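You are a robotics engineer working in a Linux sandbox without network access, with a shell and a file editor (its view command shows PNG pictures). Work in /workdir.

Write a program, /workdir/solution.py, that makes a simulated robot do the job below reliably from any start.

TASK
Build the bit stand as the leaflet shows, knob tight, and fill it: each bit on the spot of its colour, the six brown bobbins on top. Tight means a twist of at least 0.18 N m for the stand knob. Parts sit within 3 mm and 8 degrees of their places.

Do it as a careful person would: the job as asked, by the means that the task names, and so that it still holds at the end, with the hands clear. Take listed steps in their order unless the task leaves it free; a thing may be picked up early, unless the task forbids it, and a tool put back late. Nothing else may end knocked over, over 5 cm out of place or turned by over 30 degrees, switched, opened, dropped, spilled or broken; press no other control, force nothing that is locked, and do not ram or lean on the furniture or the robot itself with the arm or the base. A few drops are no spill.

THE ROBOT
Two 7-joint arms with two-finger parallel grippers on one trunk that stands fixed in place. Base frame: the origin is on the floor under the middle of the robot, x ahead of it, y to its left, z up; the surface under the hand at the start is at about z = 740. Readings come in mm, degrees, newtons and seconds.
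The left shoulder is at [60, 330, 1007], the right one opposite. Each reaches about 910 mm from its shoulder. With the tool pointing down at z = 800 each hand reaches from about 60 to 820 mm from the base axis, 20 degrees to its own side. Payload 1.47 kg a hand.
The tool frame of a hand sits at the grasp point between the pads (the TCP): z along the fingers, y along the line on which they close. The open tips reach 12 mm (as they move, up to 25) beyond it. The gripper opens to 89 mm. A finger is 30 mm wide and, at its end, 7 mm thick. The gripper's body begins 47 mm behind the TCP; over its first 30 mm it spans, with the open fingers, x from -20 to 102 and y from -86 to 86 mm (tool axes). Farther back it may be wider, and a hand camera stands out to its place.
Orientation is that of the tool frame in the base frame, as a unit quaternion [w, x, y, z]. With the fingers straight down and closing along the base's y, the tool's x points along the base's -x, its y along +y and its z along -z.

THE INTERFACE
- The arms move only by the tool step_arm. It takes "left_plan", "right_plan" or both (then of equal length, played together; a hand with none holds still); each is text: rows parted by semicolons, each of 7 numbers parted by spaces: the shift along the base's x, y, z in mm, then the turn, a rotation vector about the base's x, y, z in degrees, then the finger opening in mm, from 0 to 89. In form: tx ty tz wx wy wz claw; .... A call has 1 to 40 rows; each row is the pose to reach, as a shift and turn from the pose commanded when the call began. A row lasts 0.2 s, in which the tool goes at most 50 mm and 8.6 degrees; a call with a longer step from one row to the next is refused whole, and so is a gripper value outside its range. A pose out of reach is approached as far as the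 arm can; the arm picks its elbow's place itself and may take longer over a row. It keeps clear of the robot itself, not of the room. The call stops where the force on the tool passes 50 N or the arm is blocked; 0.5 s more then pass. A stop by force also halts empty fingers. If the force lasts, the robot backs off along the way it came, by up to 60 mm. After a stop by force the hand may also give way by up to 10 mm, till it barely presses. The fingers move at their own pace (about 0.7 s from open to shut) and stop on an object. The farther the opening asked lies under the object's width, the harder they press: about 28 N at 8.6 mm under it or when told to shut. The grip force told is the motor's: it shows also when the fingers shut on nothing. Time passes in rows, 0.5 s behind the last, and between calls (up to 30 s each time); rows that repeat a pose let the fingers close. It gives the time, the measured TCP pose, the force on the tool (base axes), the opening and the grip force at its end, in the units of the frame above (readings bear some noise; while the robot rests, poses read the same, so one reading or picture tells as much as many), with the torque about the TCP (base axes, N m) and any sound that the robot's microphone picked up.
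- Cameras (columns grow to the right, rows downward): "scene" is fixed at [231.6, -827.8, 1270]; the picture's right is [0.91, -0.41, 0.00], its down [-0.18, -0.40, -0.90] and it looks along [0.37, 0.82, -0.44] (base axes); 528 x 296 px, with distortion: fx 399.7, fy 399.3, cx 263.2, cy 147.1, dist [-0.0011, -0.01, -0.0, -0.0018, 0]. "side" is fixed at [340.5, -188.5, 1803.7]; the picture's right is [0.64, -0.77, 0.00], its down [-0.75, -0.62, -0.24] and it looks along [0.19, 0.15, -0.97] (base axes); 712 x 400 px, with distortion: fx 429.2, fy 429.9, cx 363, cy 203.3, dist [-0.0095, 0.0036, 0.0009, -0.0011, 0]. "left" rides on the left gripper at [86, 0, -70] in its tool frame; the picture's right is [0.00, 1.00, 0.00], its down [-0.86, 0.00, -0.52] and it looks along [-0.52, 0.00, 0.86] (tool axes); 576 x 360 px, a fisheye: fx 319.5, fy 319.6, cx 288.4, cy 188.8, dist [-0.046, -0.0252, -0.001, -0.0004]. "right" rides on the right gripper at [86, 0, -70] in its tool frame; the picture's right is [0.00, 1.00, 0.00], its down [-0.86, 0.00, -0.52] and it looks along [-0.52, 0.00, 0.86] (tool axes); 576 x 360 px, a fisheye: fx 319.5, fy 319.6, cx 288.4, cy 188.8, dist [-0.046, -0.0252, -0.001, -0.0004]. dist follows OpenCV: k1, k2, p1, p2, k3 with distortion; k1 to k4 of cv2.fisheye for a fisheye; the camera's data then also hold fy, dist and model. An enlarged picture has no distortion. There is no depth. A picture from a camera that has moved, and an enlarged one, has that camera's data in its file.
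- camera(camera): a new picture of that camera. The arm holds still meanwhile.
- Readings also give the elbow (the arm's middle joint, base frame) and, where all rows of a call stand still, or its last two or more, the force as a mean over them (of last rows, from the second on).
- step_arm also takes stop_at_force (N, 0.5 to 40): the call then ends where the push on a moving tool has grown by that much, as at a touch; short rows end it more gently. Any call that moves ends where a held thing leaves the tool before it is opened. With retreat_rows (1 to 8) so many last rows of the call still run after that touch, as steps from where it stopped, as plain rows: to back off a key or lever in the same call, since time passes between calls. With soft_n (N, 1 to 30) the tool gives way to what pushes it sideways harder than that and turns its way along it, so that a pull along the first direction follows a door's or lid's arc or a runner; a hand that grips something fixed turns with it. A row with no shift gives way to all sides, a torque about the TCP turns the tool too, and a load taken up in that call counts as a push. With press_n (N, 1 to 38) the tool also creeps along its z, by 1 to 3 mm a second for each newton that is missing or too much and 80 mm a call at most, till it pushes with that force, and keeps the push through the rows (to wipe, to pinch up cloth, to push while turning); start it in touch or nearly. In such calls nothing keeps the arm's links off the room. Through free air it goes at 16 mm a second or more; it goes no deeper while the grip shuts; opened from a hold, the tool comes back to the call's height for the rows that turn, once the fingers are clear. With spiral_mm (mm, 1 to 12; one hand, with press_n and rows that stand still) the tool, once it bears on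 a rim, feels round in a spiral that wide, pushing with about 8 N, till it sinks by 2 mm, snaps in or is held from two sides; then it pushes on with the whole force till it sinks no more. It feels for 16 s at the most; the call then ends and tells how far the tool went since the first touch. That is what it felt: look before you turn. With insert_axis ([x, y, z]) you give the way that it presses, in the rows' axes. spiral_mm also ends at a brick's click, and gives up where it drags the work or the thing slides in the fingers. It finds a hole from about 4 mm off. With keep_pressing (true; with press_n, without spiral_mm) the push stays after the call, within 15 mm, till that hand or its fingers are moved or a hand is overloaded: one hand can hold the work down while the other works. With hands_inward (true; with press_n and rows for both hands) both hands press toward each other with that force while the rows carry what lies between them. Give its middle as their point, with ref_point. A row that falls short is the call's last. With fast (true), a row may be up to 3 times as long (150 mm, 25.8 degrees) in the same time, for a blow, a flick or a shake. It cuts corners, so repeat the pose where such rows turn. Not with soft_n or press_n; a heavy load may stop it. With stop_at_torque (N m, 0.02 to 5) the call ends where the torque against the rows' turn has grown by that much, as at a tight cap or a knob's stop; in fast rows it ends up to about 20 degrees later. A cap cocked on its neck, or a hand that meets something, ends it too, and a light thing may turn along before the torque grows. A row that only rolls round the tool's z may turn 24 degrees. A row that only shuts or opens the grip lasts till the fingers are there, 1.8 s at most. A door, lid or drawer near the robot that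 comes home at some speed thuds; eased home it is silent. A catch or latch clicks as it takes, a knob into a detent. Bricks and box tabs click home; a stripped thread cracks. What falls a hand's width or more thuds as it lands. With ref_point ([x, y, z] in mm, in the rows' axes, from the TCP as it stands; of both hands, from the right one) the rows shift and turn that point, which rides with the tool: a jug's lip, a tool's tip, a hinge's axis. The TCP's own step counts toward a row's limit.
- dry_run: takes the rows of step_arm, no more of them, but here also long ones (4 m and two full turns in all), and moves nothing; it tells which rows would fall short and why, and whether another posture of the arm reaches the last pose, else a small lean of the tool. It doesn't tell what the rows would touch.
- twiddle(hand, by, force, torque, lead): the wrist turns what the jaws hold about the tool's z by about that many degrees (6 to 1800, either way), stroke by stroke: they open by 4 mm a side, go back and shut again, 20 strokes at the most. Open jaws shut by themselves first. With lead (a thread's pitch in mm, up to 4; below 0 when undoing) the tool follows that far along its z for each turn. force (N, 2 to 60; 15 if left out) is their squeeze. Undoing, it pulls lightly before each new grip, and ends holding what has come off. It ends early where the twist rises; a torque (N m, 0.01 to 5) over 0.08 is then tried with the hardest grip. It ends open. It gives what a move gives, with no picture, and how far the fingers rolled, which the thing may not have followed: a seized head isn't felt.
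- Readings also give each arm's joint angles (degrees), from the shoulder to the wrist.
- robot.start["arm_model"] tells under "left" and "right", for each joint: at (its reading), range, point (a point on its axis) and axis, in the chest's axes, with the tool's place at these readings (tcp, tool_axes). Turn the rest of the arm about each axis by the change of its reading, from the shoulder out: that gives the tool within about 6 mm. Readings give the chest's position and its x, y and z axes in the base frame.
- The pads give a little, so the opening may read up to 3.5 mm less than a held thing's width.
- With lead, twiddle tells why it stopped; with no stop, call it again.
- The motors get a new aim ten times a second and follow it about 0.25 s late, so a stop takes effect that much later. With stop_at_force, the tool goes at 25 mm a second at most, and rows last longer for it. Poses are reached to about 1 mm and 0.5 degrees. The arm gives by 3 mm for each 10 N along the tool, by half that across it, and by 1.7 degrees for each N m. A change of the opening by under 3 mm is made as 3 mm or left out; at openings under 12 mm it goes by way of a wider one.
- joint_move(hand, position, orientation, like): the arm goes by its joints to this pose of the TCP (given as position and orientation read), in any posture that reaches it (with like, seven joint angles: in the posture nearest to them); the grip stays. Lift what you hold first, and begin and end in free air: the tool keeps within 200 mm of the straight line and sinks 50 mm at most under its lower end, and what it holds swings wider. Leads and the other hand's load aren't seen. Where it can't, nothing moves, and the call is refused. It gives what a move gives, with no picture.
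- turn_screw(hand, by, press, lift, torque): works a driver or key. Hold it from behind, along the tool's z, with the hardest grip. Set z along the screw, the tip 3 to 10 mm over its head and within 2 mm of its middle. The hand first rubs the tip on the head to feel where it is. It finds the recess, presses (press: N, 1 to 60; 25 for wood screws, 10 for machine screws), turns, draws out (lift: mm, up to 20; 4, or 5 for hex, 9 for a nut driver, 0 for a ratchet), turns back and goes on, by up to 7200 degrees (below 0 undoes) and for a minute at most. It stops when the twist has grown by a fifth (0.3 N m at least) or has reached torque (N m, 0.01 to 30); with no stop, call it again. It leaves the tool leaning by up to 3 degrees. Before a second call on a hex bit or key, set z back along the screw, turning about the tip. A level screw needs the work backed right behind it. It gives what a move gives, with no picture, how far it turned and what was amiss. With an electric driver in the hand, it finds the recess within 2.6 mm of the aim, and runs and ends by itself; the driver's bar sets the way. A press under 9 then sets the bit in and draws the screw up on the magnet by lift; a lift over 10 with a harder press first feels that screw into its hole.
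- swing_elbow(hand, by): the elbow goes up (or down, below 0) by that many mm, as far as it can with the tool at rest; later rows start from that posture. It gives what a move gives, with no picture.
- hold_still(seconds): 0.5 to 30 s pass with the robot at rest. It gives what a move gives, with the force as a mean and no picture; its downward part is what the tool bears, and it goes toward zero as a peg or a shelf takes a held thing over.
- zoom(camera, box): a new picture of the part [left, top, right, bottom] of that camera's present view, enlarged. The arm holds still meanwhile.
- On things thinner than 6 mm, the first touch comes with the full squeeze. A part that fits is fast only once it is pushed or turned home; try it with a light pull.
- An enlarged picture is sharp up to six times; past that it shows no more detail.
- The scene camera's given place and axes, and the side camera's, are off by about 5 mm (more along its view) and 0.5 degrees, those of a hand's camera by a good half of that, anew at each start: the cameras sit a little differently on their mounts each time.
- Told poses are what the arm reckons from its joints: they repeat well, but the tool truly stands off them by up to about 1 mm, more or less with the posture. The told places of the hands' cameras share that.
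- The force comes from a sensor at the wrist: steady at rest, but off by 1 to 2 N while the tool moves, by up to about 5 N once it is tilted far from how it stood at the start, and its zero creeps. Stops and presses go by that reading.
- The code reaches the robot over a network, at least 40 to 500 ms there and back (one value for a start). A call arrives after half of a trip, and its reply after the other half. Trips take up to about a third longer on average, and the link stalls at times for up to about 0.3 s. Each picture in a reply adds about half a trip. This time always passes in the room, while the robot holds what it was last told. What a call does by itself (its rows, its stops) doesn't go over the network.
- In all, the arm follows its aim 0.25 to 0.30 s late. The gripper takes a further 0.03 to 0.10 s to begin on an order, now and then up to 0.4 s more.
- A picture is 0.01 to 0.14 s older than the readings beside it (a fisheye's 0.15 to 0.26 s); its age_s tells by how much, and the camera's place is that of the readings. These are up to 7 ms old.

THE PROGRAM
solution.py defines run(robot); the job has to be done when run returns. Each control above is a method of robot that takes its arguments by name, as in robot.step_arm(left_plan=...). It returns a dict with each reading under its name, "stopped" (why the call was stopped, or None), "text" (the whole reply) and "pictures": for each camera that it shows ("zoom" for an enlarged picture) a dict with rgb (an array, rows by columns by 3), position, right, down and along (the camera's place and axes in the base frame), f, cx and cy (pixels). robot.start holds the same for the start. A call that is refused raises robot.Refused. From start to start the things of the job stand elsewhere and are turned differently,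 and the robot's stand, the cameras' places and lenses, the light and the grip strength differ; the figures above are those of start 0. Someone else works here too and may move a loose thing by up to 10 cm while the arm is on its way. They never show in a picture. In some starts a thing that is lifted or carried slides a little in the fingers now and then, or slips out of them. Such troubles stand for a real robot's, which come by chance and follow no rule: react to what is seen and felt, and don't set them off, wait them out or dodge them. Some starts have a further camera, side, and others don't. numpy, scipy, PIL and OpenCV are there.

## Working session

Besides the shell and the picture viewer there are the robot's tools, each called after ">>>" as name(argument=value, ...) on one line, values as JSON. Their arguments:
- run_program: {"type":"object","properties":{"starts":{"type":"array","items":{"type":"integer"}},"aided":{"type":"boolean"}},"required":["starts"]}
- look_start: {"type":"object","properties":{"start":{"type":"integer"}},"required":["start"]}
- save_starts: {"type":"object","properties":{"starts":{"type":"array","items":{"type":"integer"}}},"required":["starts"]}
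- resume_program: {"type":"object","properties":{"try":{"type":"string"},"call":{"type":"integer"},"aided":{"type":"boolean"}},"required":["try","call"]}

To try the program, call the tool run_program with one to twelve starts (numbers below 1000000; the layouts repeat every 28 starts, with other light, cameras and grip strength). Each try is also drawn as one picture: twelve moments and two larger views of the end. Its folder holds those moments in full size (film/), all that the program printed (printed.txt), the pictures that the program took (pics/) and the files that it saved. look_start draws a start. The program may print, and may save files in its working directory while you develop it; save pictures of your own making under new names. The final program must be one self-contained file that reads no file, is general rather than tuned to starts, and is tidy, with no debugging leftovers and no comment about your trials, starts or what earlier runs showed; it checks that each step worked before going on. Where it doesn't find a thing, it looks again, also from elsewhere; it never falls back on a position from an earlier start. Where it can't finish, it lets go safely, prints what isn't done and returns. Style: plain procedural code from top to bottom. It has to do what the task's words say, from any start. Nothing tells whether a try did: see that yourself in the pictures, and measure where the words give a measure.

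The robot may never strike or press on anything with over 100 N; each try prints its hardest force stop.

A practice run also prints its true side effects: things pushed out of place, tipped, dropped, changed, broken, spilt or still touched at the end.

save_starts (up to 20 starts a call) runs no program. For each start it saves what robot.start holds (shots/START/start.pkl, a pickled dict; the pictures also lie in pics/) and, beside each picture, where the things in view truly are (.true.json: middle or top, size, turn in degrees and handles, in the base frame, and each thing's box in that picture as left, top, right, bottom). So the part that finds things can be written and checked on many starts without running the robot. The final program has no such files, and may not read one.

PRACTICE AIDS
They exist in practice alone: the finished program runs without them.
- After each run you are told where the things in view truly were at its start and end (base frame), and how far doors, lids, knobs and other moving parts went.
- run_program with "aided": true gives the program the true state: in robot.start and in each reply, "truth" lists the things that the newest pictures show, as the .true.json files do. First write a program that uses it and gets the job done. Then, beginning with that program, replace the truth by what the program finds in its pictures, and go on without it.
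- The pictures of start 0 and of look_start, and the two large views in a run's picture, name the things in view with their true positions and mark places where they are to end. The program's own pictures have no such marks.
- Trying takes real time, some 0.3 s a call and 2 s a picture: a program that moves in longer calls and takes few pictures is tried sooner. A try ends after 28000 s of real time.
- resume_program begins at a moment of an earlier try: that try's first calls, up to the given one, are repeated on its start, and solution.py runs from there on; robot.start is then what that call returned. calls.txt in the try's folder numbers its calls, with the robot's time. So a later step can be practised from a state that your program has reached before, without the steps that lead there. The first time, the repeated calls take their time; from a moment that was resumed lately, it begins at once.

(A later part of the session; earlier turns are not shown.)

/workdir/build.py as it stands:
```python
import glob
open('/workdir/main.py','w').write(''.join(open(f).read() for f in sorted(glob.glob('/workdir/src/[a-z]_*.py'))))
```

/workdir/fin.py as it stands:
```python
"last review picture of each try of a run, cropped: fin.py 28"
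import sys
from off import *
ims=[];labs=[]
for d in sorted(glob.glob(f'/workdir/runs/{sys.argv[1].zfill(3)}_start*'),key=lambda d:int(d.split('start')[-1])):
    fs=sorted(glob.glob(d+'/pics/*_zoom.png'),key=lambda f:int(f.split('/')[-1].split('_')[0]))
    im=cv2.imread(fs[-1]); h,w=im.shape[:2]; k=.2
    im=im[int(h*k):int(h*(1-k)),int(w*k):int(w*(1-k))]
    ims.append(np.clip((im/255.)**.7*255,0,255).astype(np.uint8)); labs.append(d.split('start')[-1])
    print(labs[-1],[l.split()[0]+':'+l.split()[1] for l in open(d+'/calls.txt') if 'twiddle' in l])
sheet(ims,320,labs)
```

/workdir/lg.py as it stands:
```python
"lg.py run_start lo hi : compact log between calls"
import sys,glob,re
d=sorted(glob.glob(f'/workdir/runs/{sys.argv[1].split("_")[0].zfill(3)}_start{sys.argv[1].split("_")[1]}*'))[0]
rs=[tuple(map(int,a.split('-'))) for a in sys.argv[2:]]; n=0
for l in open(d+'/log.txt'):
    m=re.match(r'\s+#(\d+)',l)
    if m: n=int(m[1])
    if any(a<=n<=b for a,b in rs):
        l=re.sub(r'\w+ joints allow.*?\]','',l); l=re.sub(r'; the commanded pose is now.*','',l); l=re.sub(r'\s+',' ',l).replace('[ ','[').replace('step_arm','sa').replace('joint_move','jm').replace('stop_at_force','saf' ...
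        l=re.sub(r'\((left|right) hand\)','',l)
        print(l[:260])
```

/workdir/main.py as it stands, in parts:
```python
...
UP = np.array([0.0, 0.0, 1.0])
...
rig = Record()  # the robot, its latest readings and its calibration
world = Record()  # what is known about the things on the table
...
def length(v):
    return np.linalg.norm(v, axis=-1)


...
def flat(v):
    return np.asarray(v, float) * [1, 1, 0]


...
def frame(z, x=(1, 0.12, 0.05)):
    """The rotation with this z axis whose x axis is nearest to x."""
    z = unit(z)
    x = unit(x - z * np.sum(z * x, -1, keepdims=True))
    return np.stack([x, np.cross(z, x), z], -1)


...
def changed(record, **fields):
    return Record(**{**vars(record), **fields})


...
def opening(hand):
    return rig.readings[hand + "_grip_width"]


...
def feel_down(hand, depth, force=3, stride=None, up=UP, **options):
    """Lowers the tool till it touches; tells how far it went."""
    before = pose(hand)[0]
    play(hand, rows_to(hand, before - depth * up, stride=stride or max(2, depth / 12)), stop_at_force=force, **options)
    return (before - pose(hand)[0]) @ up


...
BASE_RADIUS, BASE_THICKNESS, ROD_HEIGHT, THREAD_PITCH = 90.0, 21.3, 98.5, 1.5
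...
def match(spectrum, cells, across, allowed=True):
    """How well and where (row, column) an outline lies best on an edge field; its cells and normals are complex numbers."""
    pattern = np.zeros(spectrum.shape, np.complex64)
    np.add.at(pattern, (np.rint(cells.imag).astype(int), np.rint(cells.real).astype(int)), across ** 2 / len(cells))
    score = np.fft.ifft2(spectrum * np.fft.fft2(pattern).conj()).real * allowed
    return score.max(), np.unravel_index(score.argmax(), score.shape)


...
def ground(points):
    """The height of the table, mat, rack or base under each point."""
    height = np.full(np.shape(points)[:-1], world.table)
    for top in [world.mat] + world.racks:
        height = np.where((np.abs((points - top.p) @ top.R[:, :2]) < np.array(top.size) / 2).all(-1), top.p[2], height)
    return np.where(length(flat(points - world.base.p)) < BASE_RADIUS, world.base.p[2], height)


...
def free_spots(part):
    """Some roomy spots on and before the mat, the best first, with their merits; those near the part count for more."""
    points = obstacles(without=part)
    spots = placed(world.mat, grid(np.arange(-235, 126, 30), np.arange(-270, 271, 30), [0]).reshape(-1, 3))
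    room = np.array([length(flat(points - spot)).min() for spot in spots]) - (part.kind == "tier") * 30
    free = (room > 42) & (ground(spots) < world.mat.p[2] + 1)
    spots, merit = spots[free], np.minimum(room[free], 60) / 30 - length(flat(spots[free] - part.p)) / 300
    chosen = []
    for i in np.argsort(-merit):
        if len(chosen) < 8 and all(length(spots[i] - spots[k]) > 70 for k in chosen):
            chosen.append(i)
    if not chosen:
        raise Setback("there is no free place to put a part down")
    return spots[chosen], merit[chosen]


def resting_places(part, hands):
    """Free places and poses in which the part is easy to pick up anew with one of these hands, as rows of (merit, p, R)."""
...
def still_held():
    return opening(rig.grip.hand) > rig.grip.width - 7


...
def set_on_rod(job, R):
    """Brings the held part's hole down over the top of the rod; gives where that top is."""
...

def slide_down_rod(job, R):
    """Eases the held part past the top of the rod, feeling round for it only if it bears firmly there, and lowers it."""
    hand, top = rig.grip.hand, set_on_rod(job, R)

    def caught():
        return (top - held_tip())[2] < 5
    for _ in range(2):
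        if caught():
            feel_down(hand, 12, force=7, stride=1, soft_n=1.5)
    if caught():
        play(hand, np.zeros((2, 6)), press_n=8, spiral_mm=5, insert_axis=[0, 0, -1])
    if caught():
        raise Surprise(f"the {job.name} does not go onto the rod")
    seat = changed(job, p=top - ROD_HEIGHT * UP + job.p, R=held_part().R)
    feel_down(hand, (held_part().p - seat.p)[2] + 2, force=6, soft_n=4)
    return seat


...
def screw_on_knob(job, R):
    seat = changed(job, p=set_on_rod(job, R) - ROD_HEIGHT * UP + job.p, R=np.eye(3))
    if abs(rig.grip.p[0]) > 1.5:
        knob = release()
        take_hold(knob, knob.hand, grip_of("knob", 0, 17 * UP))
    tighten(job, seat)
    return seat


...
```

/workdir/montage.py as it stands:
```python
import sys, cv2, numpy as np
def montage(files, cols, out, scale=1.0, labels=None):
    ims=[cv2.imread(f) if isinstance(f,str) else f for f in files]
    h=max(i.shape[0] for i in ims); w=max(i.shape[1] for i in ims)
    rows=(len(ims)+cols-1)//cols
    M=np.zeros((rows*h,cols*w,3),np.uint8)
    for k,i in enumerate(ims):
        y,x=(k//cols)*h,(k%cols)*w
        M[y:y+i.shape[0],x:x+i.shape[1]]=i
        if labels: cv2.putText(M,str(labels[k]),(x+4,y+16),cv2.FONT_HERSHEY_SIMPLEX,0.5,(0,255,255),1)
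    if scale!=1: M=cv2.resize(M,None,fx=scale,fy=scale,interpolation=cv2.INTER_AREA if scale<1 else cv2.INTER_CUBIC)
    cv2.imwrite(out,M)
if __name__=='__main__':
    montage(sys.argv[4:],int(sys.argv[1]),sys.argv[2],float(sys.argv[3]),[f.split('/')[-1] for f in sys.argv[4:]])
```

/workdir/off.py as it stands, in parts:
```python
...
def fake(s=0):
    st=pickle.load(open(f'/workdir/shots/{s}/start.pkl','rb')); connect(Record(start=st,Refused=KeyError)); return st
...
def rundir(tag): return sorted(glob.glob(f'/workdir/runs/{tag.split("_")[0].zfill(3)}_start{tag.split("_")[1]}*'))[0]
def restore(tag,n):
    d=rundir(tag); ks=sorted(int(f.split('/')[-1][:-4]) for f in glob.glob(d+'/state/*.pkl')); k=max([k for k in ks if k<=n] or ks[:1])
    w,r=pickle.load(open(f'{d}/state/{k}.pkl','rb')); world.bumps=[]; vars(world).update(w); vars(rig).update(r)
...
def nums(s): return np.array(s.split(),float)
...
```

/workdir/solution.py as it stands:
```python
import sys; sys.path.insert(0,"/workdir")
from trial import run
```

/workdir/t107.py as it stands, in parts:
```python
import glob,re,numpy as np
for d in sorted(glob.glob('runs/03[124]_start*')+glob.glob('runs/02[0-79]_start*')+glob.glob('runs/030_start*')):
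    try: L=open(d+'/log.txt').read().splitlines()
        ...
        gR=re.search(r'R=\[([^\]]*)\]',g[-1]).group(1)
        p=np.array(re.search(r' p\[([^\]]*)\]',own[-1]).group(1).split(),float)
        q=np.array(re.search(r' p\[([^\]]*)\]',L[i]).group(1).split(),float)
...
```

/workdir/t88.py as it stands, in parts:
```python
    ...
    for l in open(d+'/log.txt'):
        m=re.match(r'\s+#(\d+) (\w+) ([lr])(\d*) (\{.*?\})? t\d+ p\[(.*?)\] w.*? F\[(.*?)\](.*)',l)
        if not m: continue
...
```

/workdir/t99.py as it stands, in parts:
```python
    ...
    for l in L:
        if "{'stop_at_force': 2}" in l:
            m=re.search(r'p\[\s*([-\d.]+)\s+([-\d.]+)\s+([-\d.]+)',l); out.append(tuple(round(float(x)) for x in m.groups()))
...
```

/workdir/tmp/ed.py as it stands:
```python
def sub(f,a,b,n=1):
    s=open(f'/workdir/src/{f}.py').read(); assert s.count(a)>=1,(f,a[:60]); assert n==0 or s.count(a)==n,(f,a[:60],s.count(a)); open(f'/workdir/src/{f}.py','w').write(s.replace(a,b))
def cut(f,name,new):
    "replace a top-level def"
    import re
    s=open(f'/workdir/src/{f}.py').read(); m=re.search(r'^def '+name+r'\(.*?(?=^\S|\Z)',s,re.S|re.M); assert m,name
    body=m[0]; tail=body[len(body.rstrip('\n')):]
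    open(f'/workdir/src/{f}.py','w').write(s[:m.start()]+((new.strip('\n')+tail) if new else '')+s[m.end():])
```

```bash
cd /workdir; python lg.py 34_92 244-272 | cut -c1-200; cat > t108.py <<'E'
# where parts were put down in logged runs, relative to the mat
from off import *
import glob,re,os
fake(0)
rows=[]
for d in sorted(glob.glob('runs/03[124]_start*')):
    tag=d.split('/')[1].replace('start','')
    L=open(d+'/log.txt').read().splitlines()
    try: restore(tag,200)
    except Exception as e: print(tag,e); continue
    out=[]
    for l in L:
        if "{'stop_at_force': 2}" in l:
            p=nums(re.search(r' p\[([^\]]*)\]',l).group(1)); q=(p-world.mat.p)@world.mat.R
            out.append(q[:2])
    out=np.array(out).reshape(-1,2); rows.append(out)
    print(tag,world.mat.p.round(),len(out),'off mat',[tuple(q.round().astype(int)) for q in out if q[0]<-155])
A=np.vstack(rows); print(len(A),np.histogram(A[:,0],np.arange(-260,180,30)))
E
python t108.py 2>&1 | sed 's/np.int64//g' | cut -c1-200
```

```text
 #244 sa l6 t481 p[580. -98.1 974.1] w20.8 g0.0 F[0.9 -0.6 -0.5] M0.03 J[44 24 0 94 -26 41 -136] 
=== orange bit call 244 t481 real 427 cpu 42 
 #245 sa l3 t483 p[580.3 -97.9 974.5] w88.8 g0.1 F[0.6 -0.5 -0.1] M0.03 J[44 24 0 94 -26 41 -136] 
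 #246 jm l t487 p[487.2 86.7 980.2] w88.8 g0.0 F[0.7 -0.5 -0.2] M0.02 J[23 -14 8 142 -38 20 35] 
 #249 jm l t491 p[525.4 172.8 980.9] w88.8 g0.1 F[0.4 -0.4 -0.3] M-0.01 J[23 -14 -6 142 37 21 -35] 
 stock 3.1s orange76@562,102,756/0.0 
 plan_fitting 0.6s <kind=orange p=[562.44 101.61 756.26] R=[0.71 -0.7 0.04] score=0.76> [[right, left], None] 
 plan_shifting 2.2s [left, <kind=orange p=[33. 0. 21.] R=[1. 0. 0.] lean=-90.00 touch=[-0. -0. -27.]>, [538.46 125.41 775.97], z[0.03 -0.03 -1. ]] 
 #252 sa l3 t500 p[525.4 172.8 980.8] w7.9 g0.0 F[0.5 -0.3 -0.3] M-0.03 J[23 -14 -6 142 37 21 -35] 
 #253 jm l t502 p[538.6 125. 974.3] w7.9 g0.1 F[0.6 -0.4 -0.4] M-0.01 J[24 8 -1 107 1 63 -22] 
 #254 sa l6 {'saf': 5} t509 p[538.3 125.3 808.8] w7.9 g0.0 F[0.6 -0.3 -0.1] M0.0 J[23 21 0 119 1 38 -23] 
 fit measured n[256] d[-0.29 0.47 0. ] t[1.42 1.43 -0.01] s0.73 
 fit measured n[256] d[-0.27 0.45 0.06] t[1.4 1.42 0.01] s0.73 
 fit measured n[256] d[-0. -0. 0.] t[0.01 0.01 0.02] s0.73 
 #257 sa l1 t512 p[539. 126. 808.8] w7.9 g0.0 F[0.4 -0.3 -0.2] M0.0 J[24 22 -1 116 0 42 -22] 
 #258 sa l12 {'saf': 3} t515 p[538.5 125.3 776.9] w7.9 g0.0 F[0.5 -0.2 -0.1] M-0.01 J[24 26 0 117 0 37 -22] 
 #259 sa l3 t516 p[538.4 125.3 776.9] w2.6 g24.6 F[0.5 0.1 -0.2] M0.0 J[24 26 0 117 0 37 -22] 
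 #260 sa l2 t518 p[538.5 125.2 827.2] w2.6 g24.5 F[0.6 -0.1 -0.2] M0.0 J[23 20 0 116 0 44 -22] 
 fit check_grip n[262] d[0.29 -0.09 -0.17] t[-1.62 1.06 0.15] s0.83 
 fit check_grip n[262] d[0.07 0.14 -0.69] t[0.02 0.02 0.18] s0.83 
 grip <kind=orange p=[33.41 -0.07 20.82] R=[1. -0. -0.01] lean=-90.00 touch=[-0. -0. -27.] hand=left> 
 #263 sa l6 t522 p[538.3 126. 974.5] w2.6 g25.0 F[0.5 -0.2 -0.8] M-0.01 J[23 9 0 104 0 66 -22] 
 #264 jm l t525 p[368.3 0.6 974.4] w0.0 g22.7 F[0.4 -0.2 -0.4] M-0.01 J[36 -4 10 120 1 64 82] STOP stopped : the held thing left the tool 
orange bit: the left arm was stopped on its way: stopped : the held thing left the tool 
 #265 jm l t526 p[360.4 -1.9 974.6] w0.0 g22.8 F[0.5 -0.2 -0.3] M-0.01 J[36 -4 11 120 1 64 87] heard: thud, thud, thud, thud 
 #266 sa l6 {'saf': 5} t534 p[360.6 -2. 783.2] w0.0 g23.0 F[0.6 -0.3 -0.5] M-0.01 J[37 15 11 133 -4 33 91] 
 #267 sa l9 {'saf': 2} t537 p[361.1 -2. 766.3] w0.0 g22.6 F[0.5 -0.2 -0.3] M0.0 J[37 17 10 133 -5 30 91] 
 #268 sa l3 t538 p[361.1 -2. 766.4] w7.9 g0.0 F[0.6 -0.2 -0.2] M0.0 J[37 17 10 133 -5 30 91] 
 #269 sa l1 t539 p[360.3 -1.6 801. ] w7.9 g0.1 F[0.6 0. -0.5] M-0.01 J[36 12 11 133 -3 35 90] 
 #270 sa l6 t541 p[360.6 -1.4 975.6] w7.9 g0.0 F[0.5 -0.4 -0.5] M-0.01 J[35 -4 12 120 2 64 86] 
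=== orange bit call 270 t541 real 468 cpu 49 
 #271 sa l3 t543 p[360.8 -1.6 975.5] w88.4 g0.0 F[0.4 -0.3 -0.3] M-0.01 J[35 -4 12 120 2 64 86] 
 #272 jm l t545 p[299.3 -15.8 975.6] w88.4 g0.1 F[0.3 -0.2 -0.4] M0.02 J[71 -10 4 133 -46 67 112] 
031_50 [619. -39. 751.] 13 off mat [((-266), (18)), ((-267), (17)), ((-266), (19)), ((-238), (96)), ((-231), (93)), ((-236), (31)), ((-225), (67))]
031_51 [670.  59. 749.] 10 off mat [((-218), (208)), ((-231), (-26)), ((-238), (275))]
031_52 [620. -38. 749.] 9 off mat [((-239), (28)), ((-238), (273))]
031_53 [621. -41. 749.] 11 off mat [((-232), (86)), ((-235), (270)), ((-234), (30)), ((-238), (245))]
031_68 [621. -40. 749.] 9 off mat [((-236), (94))]
031_70 [620. -38. 749.] 8 off mat [((-232), (265))]
031_71 [619. -40. 748.] 10 off mat [((-236), (32)), ((-234), (61))]
031_72 [619. -38. 748.] 11 off mat [((-234), (120)), ((-229), (94)), ((-239), (56)), ((-240), (86))]
031_74 [621. -38. 748.] 11 off mat []
031_77 [669. -39. 749.] 11 off mat [((-238), (205)), ((-234), (271)), ((-230), (112)), ((-230), (266)), ((-234), (-32))]
031_82 [620.  11. 749.] 10 off mat [((-252), (59)), ((-231), (24)), ((-230), (4)), ((-234), (0))]
031_83 [620.  11. 749.] 9 off mat [((-231), (128))]
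032_56 [616. -40. 749.] 9 off mat [((-241), (90)), ((-232), (268))]
032_57 [604. -38. 749.] 8 off mat [((-231), (156)), ((-231), (7))]
032_58 [621. -40. 749.] 2 off mat [((-245), (198))]
032_59 [621. -40. 749.] 10 off mat [((-240), (171))]
032_60 [621. -39. 749.] 10 off mat [((-242), (58)), ((-238), (244)), ((-238), (155)), ((-234), (-1))]
032_61 [620.  10. 749.] 6 off mat [((-230), (266))]
032_62 [619. -41. 748.] 9 off mat [((-234), (31))]
032_63 [621. -41. 749.] 12 off mat [((-232), (143)), ((-236), (269))]
032_64 [620. -41. 750.] 10 off mat [((-240), (56)), ((-230), (1)), ((-260), (38)), ((-234), (209))]
032_65 [621.  12. 748.] 12 off mat [((-239), (56)), ((-239), (273))]
032_66 [621. -38. 749.] 6 off mat [((-216), (212)), ((-231), (-24))]
032_67 [621.   9. 749.] 8 off mat []
034_87 [621. -38. 749.] 10 off mat [((-218), (239)), ((-261), (39))]
034_88 [622. -40. 750.] 11 off mat [((-242), (57)), ((-234), (238)), ((-222), (-115)), ((-240), (26))]
034_89 [620.  10. 749.] 6 off mat [((-229), (266))]
034_90 [621. -38. 749.] 9 off mat [((-234), (31)), ((-242), (57)), ((-232), (267))]
034_91 [619. -38. 749.] 15 off mat [((-231), (157)), ((-253), (77)), ((-230), (94)), ((-236), (269))]
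034_92 [621. -40. 750.] 4 off mat [((-240), (56)), ((-229), (2)), ((-260), (38))]
034_93 [620.  10. 749.] 11 off mat [((-236), (270)), ((-238), (155)), ((-235), (270))]
034_95 [620.  11. 749.] 10 off mat []
034_96 [621. -39. 748.] 9 off mat [((-236), (93))]
034_97 [671.   9. 749.] 12 off mat [((-223), (198)), ((-230), (262)), ((-238), (141)), ((-236), (293)), ((-236), (59)), ((-237), (274)), ((-247), (-30))]
034_98 [621. -39. 749.] 8 off mat [((-235), (269))]
034_99 [621. -40. 749.] 9 off mat [((-237), (33)), ((-231), (144))]
338 (array([ 71,  11,   0,   0,   0,  12,  95,  17,   0,   0,   0, 116,  11,   0]), array([-260, -230, -200, -170, -140, -110,  -80,  -50,  -20,   10,   40,   70,  100,  130,  160]))
```

```bash
cd /workdir; cat > tmp/e139.py <<'E'
from ed import *
sub('g_plan','''    """Some roomy spots on and before the mat, the best first, with their merits; those near the part count for more."""''',
'''    """Some roomy spots on and before the mat, the best first, with their merits. Those near the part count for more, and
    those near the table's edge, over which a slipping part may roll, for less."""''')
sub('g_plan','''    spots, merit = spots[free], np.minimum(room[free], 60) / 30 - length(flat(spots[free] - part.p)) / 300
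''','''    merit = np.minimum(room, 60) / 30 - length(flat(spots - part.p)) / 300 - 1.2 * (ground(spots) < world.mat.p[2] - 1)
    spots, merit = spots[free], merit[free]
''')
sub('h_act','''    return opening(rig.grip.hand) > rig.grip.width - 7''','''    return opening(rig.grip.hand) > max(rig.grip.width - 7, 1)''')
sub('h_act','''    seat = changed(job, p=set_on_rod(job, R) - ROD_HEIGHT * UP + job.p, R=np.eye(3))
''','''    seat = changed(job, p=set_on_rod(job, R) - ROD_HEIGHT * UP + job.p, R=np.eye(3))
    ease_down(rig.grip.hand)
''')
sub('h_act','''            feel_down(hand, 12, force=7, stride=1, soft_n=1.5)
''','''            ease_down(hand)
''')
sub('h_act','''def slide_down_rod(job, R):''','''def ease_down(hand):
    """Pushes the held part down yieldingly, so that it centres itself on the rod."""
    feel_down(hand, 12, force=7, stride=1, soft_n=1.5)


def slide_down_rod(job, R):''')
E
cp main.py tmp/main_old.py; cd tmp; python e139.py; cd ..; python build.py; cat > t109.py <<'E'
from off import *
import off,sys,glob,re,os
sys.path.insert(0,'tmp')
import main_old as O
fake(0); O.rig=M.rig; O.world=M.world
for tag in ['034_92','032_58','034_97','031_77','032_60','034_88','031_51','034_91']:
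    d=rundir(tag); ks=sorted(int(f.split('/')[-1][:-4]) for f in glob.glob(d+'/state/*.pkl'))
    L=open(d+'/log.txt').read().splitlines()
    n=0; last=None
    for l in L:
        m=re.match(r'\s+#(\d+)',l)
        if m: n=int(m[1])
        m=re.search(r'plan_fitting .*?<kind=(\w+) p=\[([^\]]*)\] R=\[([^\]]*)\].*?\[\[([^\]]*)\]',l)
        if m: last=m
        if "{'stop_at_force': 2}" in l and last:
            p=nums(re.search(r' p\[([^\]]*)\]',l).group(1)); restore(tag,n); q=(p-world.mat.p)@world.mat.R
            if q[0]>-155: continue
            part=Record(kind=last[1],p=nums(last[2]),R=frame(nums(last[3])),trust=1)
            world.parts=[a for a in world.parts if length(a.p-part.p)>12]
            hands=[h.strip() for h in last[4].split(',')]
            out=[]
            for mod in (O,M):
                try: t,P,R=mod.resting_places(part,hands); i=t.argmax(); out.append(f'{t[i]:.2f} {((P[i]-world.mat.p)@world.mat.R)[:2].round()}')
                except Exception as e: out.append(repr(e))
            print(tag,n,part.kind,hands,'was',q[:2].round(),out,flush=True)
E
timeout 300 python t109.py
```

```text
034_92 96 grey ['right', 'left'] was [-240.   56.] ['5.97 [-235.  150.]', '4.77 [-235.  150.]']
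034_92 162 green ['right', 'left'] was [-229.    2.] ['5.78 [-235.  -90.]', '4.58 [-235.  -90.]']
034_92 267 orange ['right', 'left'] was [-260.   38.] ['6.21 [-235.  150.]', '5.95 [ 95. 210.]']
032_58 284 pink ['right', 'left'] was [-245.  198.] ['6.00 [-235.  180.]', '5.32 [ -55. -270.]']
034_97 94 grey ['left', 'right'] was [-223.  198.] ['5.91 [-235.  180.]', '5.59 [ -85. -120.]']
034_97 201 blue ['left', 'right'] was [-230.  262.] ['5.95 [-235.  270.]', '5.30 [ -85. -120.]']
034_97 266 orange ['left', 'right'] was [-238.  141.] ['5.82 [-235.  120.]', '5.65 [ -85. -120.]']
034_97 378 white ['left'] was [-236.  293.] ['5.97 [-235.  180.]', '5.36 [ -85. -120.]']
034_97 443 black ['left', 'right'] was [-236.   59.] ['5.50 [ -85. -120.]', '5.50 [ -85. -120.]']
034_97 547 red ['left', 'right'] was [-237.  274.] ['6.27 [ 95. 270.]', '6.27 [ 95. 270.]']
034_97 847 knob ['right', 'left'] was [-247.  -30.] ['9.95 [-235.  -30.]', '9.37 [ -85. -150.]']
031_77 97 grey ['right'] was [-238.  205.] ['6.00 [-235.  210.]', '5.36 [ 95. 240.]']
031_77 220 blue ['left', 'right'] was [-234.  271.] ['6.26 [-235.  270.]', '6.19 [ 95. 240.]']
031_77 436 black ['left', 'right'] was [-230.  112.] ['6.10 [ 95. 150.]', '6.10 [ 95. 150.]']
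031_77 509 yellow ['left', 'right'] was [-230.  266.] ['6.30 [ 95. 240.]', '6.30 [ 95. 240.]']
031_77 644 purple ['right', 'left'] was [-234.  -32.] ['6.20 [ 95. 120.]', '6.20 [ 95. 120.]']
032_60 97 grey ['left', 'right'] was [-242.   58.] ['5.84 [-235.  150.]', '5.29 [ -25. -270.]']
032_60 207 blue ['left', 'right'] was [-238.  244.] ['6.17 [-235.  240.]', '6.09 [ 95. 180.]']
032_60 273 orange ['left', 'right'] was [-238.  155.] ['6.23 [-235.  150.]', '5.68 [ 95. 180.]']
032_60 586 purple ['left', 'right'] was [-234.   -1.] ['6.28 [ 95. 120.]', '6.28 [ 95. 120.]']
034_88 97 grey ['right', 'left'] was [-242.   57.] ['5.84 [-235.  150.]', '5.33 [ -25. -270.]']
034_88 203 blue ['left', 'right'] was [-234.  238.] ['6.17 [-235.  240.]', '6.17 [ 95. 180.]']
034_88 856 knob ['left', 'right'] was [-222. -115.] ['9.99 [-235. -120.]', '9.50 [ -85. -150.]']
034_88 970 brown ['left', 'right'] was [-240.   26.] ['6.11 [ -55. -150.]', '6.11 [ -55. -150.]']
031_51 94 pink ['left', 'right'] was [-218.  208.] ['6.30 [-235.  180.]', '5.74 [ 65. -60.]']
031_51 195 grey ['left', 'right'] was [-231.  -26.] ['6.83 [ 95. -30.]', '6.83 [ 95. -30.]']
031_51 690 white ['left', 'right'] was [-238.  275.] ['6.26 [-235.  270.]', '6.10 [ 95. 270.]']
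034_91 97 grey ['left', 'right'] was [-231.  157.] ['6.40 [-235.  150.]', '5.78 [ -55. -210.]']
034_91 446 pink ['left', 'right'] was [-253.   77.] ['6.36 [ 95. 180.]', '6.36 [ 95. 180.]']
034_91 511 white ['left'] was [-230.   94.] ['5.53 [-235.   90.]', '5.24 [ -55. -180.]']
034_91 639 yellow ['right', 'left'] was [-236.  269.] ['6.25 [-235.  270.]', '5.35 [ -55. -150.]']
```

```bash
cd /workdir; sed -i 's/ - 1.2 \* (ground(spots) < world.mat.p\[2\] - 1)/ - (ground(spots) < world.mat.p[2] - 1)/' src/g_plan.py; python build.py; diff tmp/main_run034.py main.py; awk 'length>130' main.py | wc -l; grep -n -i -E "open\(|import |trial|debug|truth|start [0-9]|run [0-9]" main.py; python - <<'E'
import ast,re
s=open('/workdir/main.py').read(); t=ast.parse(s)
names=[n.name for n in t.body if isinstance(n,(ast.FunctionDef,ast.ClassDef))]
for n in t.body:
    if isinstance(n,ast.Assign):
        for x in ast.walk(n.targets[0]):
            if isinstance(x,ast.Name): names.append(x.id)
print([n for n in set(names) if len(re.findall(r'\b'+n+r'\b',s))<2])
E
python fin.py 34
```

```text
1430c1430,1431
<     """Some roomy spots on and before the mat, the best first, with their merits; those near the part count for more."""
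---
>     """Some roomy spots on and before the mat, the best first, with their merits. Those near the part count for more, and
>     those near the table's edge, over which a slipping part may roll, for less."""
1435c1436,1437
<     spots, merit = spots[free], np.minimum(room[free], 60) / 30 - length(flat(spots[free] - part.p)) / 300
---
>     merit = np.minimum(room, 60) / 30 - length(flat(spots - part.p)) / 300 - (ground(spots) < world.mat.p[2] - 1)
>     spots, merit = spots[free], merit[free]
1702c1704
<     return opening(rig.grip.hand) > rig.grip.width - 7
---
>     return opening(rig.grip.hand) > max(rig.grip.width - 7, 1)
1987a1990,1994
> def ease_down(hand):
>     """Pushes the held part down yieldingly, so that it centres itself on the rod."""
>     feel_down(hand, 12, force=7, stride=1, soft_n=1.5)
> 
> 
1996c2003
<             feel_down(hand, 12, force=7, stride=1, soft_n=1.5)
---
>             ease_down(hand)
2043a2051
>     ease_down(rig.grip.hand)
0
2:from types import SimpleNamespace as Record
4:import cv2
5:import numpy as np
6:from scipy.optimize import least_squares
7:from scipy.spatial.transform import Rotation
493:            trials = np.vstack([change, chance.multivariate_normal(change, spread, 500)])
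494:            merit = profile_at(blurred, trials @ motion[some].T).mean(1) - 0.003 * length(trials + total) ** 2
495:            best = trials[np.argsort(-merit)[:25]]
['run']
87 ['746:1480.4', '750:1544.4', '754:1581.6', '755:1593.3']
88 ['743:1492.4', '915:1891.3', '919:1954.5', '923:1991.1', '924:2002.9']
89 ['687:1532.5', '691:1595.2', '695:1621.6', '696:1633.7']
90 ['735:1404.6', '739:1466.3', '743:1503.4', '744:1515.1']
91 ['929:2040.4', '933:2103.8', '937:2140.4', '938:2152.4']
92 []
93 ['726:1595.3', '730:1658.7', '734:1696.8', '735:1708.8']
95 ['700:1435.3', '704:1497.4', '708:1534.2', '709:1545.7']
96 ['711:1581.9', '715:1645.1', '719:1685.0', '720:1697.2']
97 ['748:1538.5', '890:1876.9', '894:1941.6', '931:2045.5', '932:2057.3']
98 ['730:1435.6', '734:1498.8', '738:1536.1', '739:1548.1']
99 ['801:1696.1', '805:1759.3', '809:1797.6', '810:1809.3']
```

View /workdir/tmp/m.png

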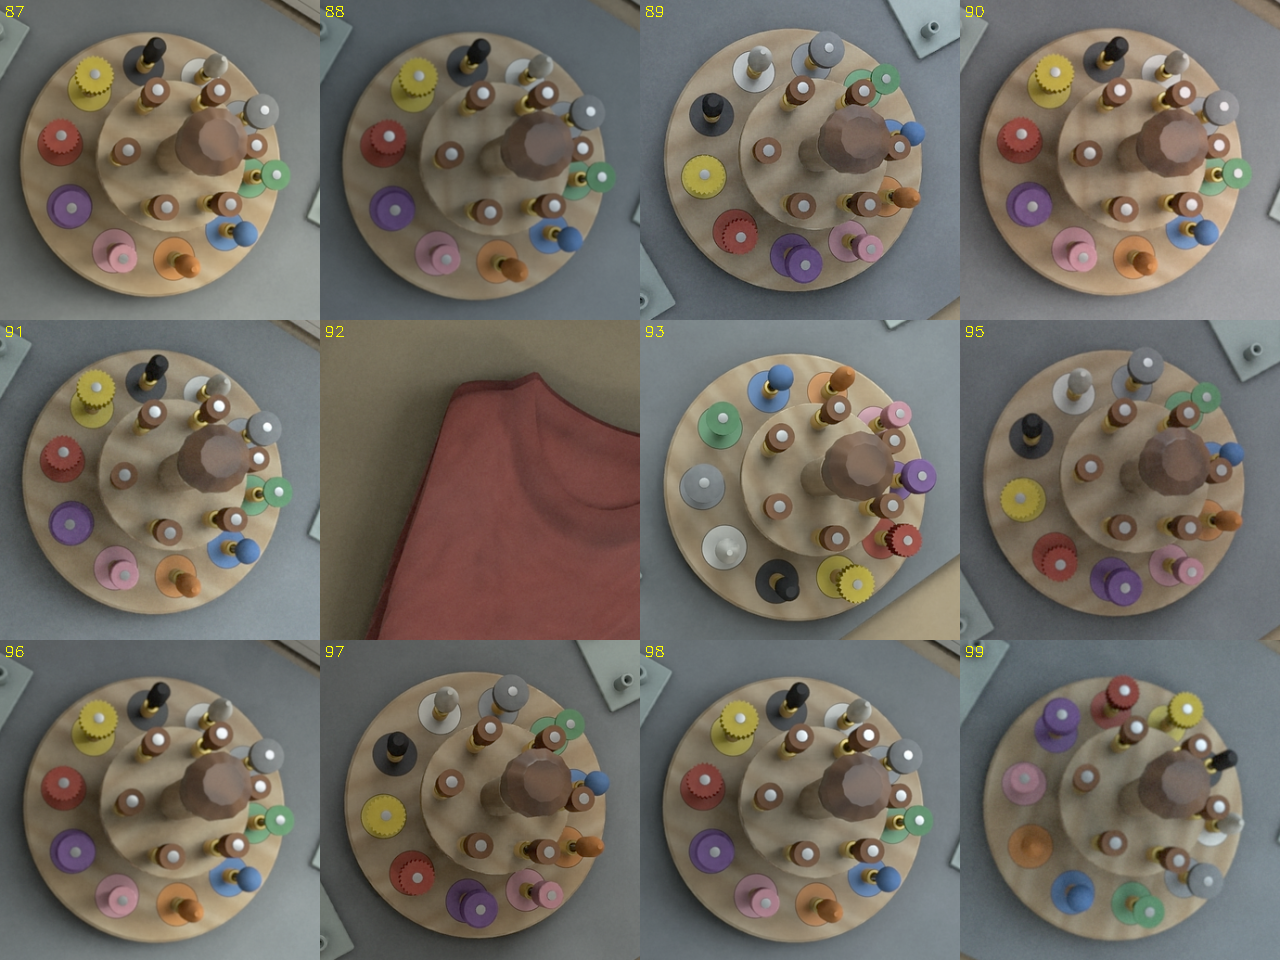

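```bash
cd /workdir; sed -i 's/\btrials\b/samples/g' src/*.py; python build.py; grep -n "samples" main.py | head; awk 'length>130' main.py | wc -l; cp main.py solution.py; cp main.py tmp/main_run035.py; python -c "import solution; print(solution.run)"
```

```text
493:            samples = np.vstack([change, chance.multivariate_normal(change, spread, 500)])
494:            merit = profile_at(blurred, samples @ motion[some].T).mean(1) - 0.003 * length(samples + total) ** 2
495:            best = samples[np.argsort(-merit)[:25]]
0
<function run at 0x7f095a271760>
```

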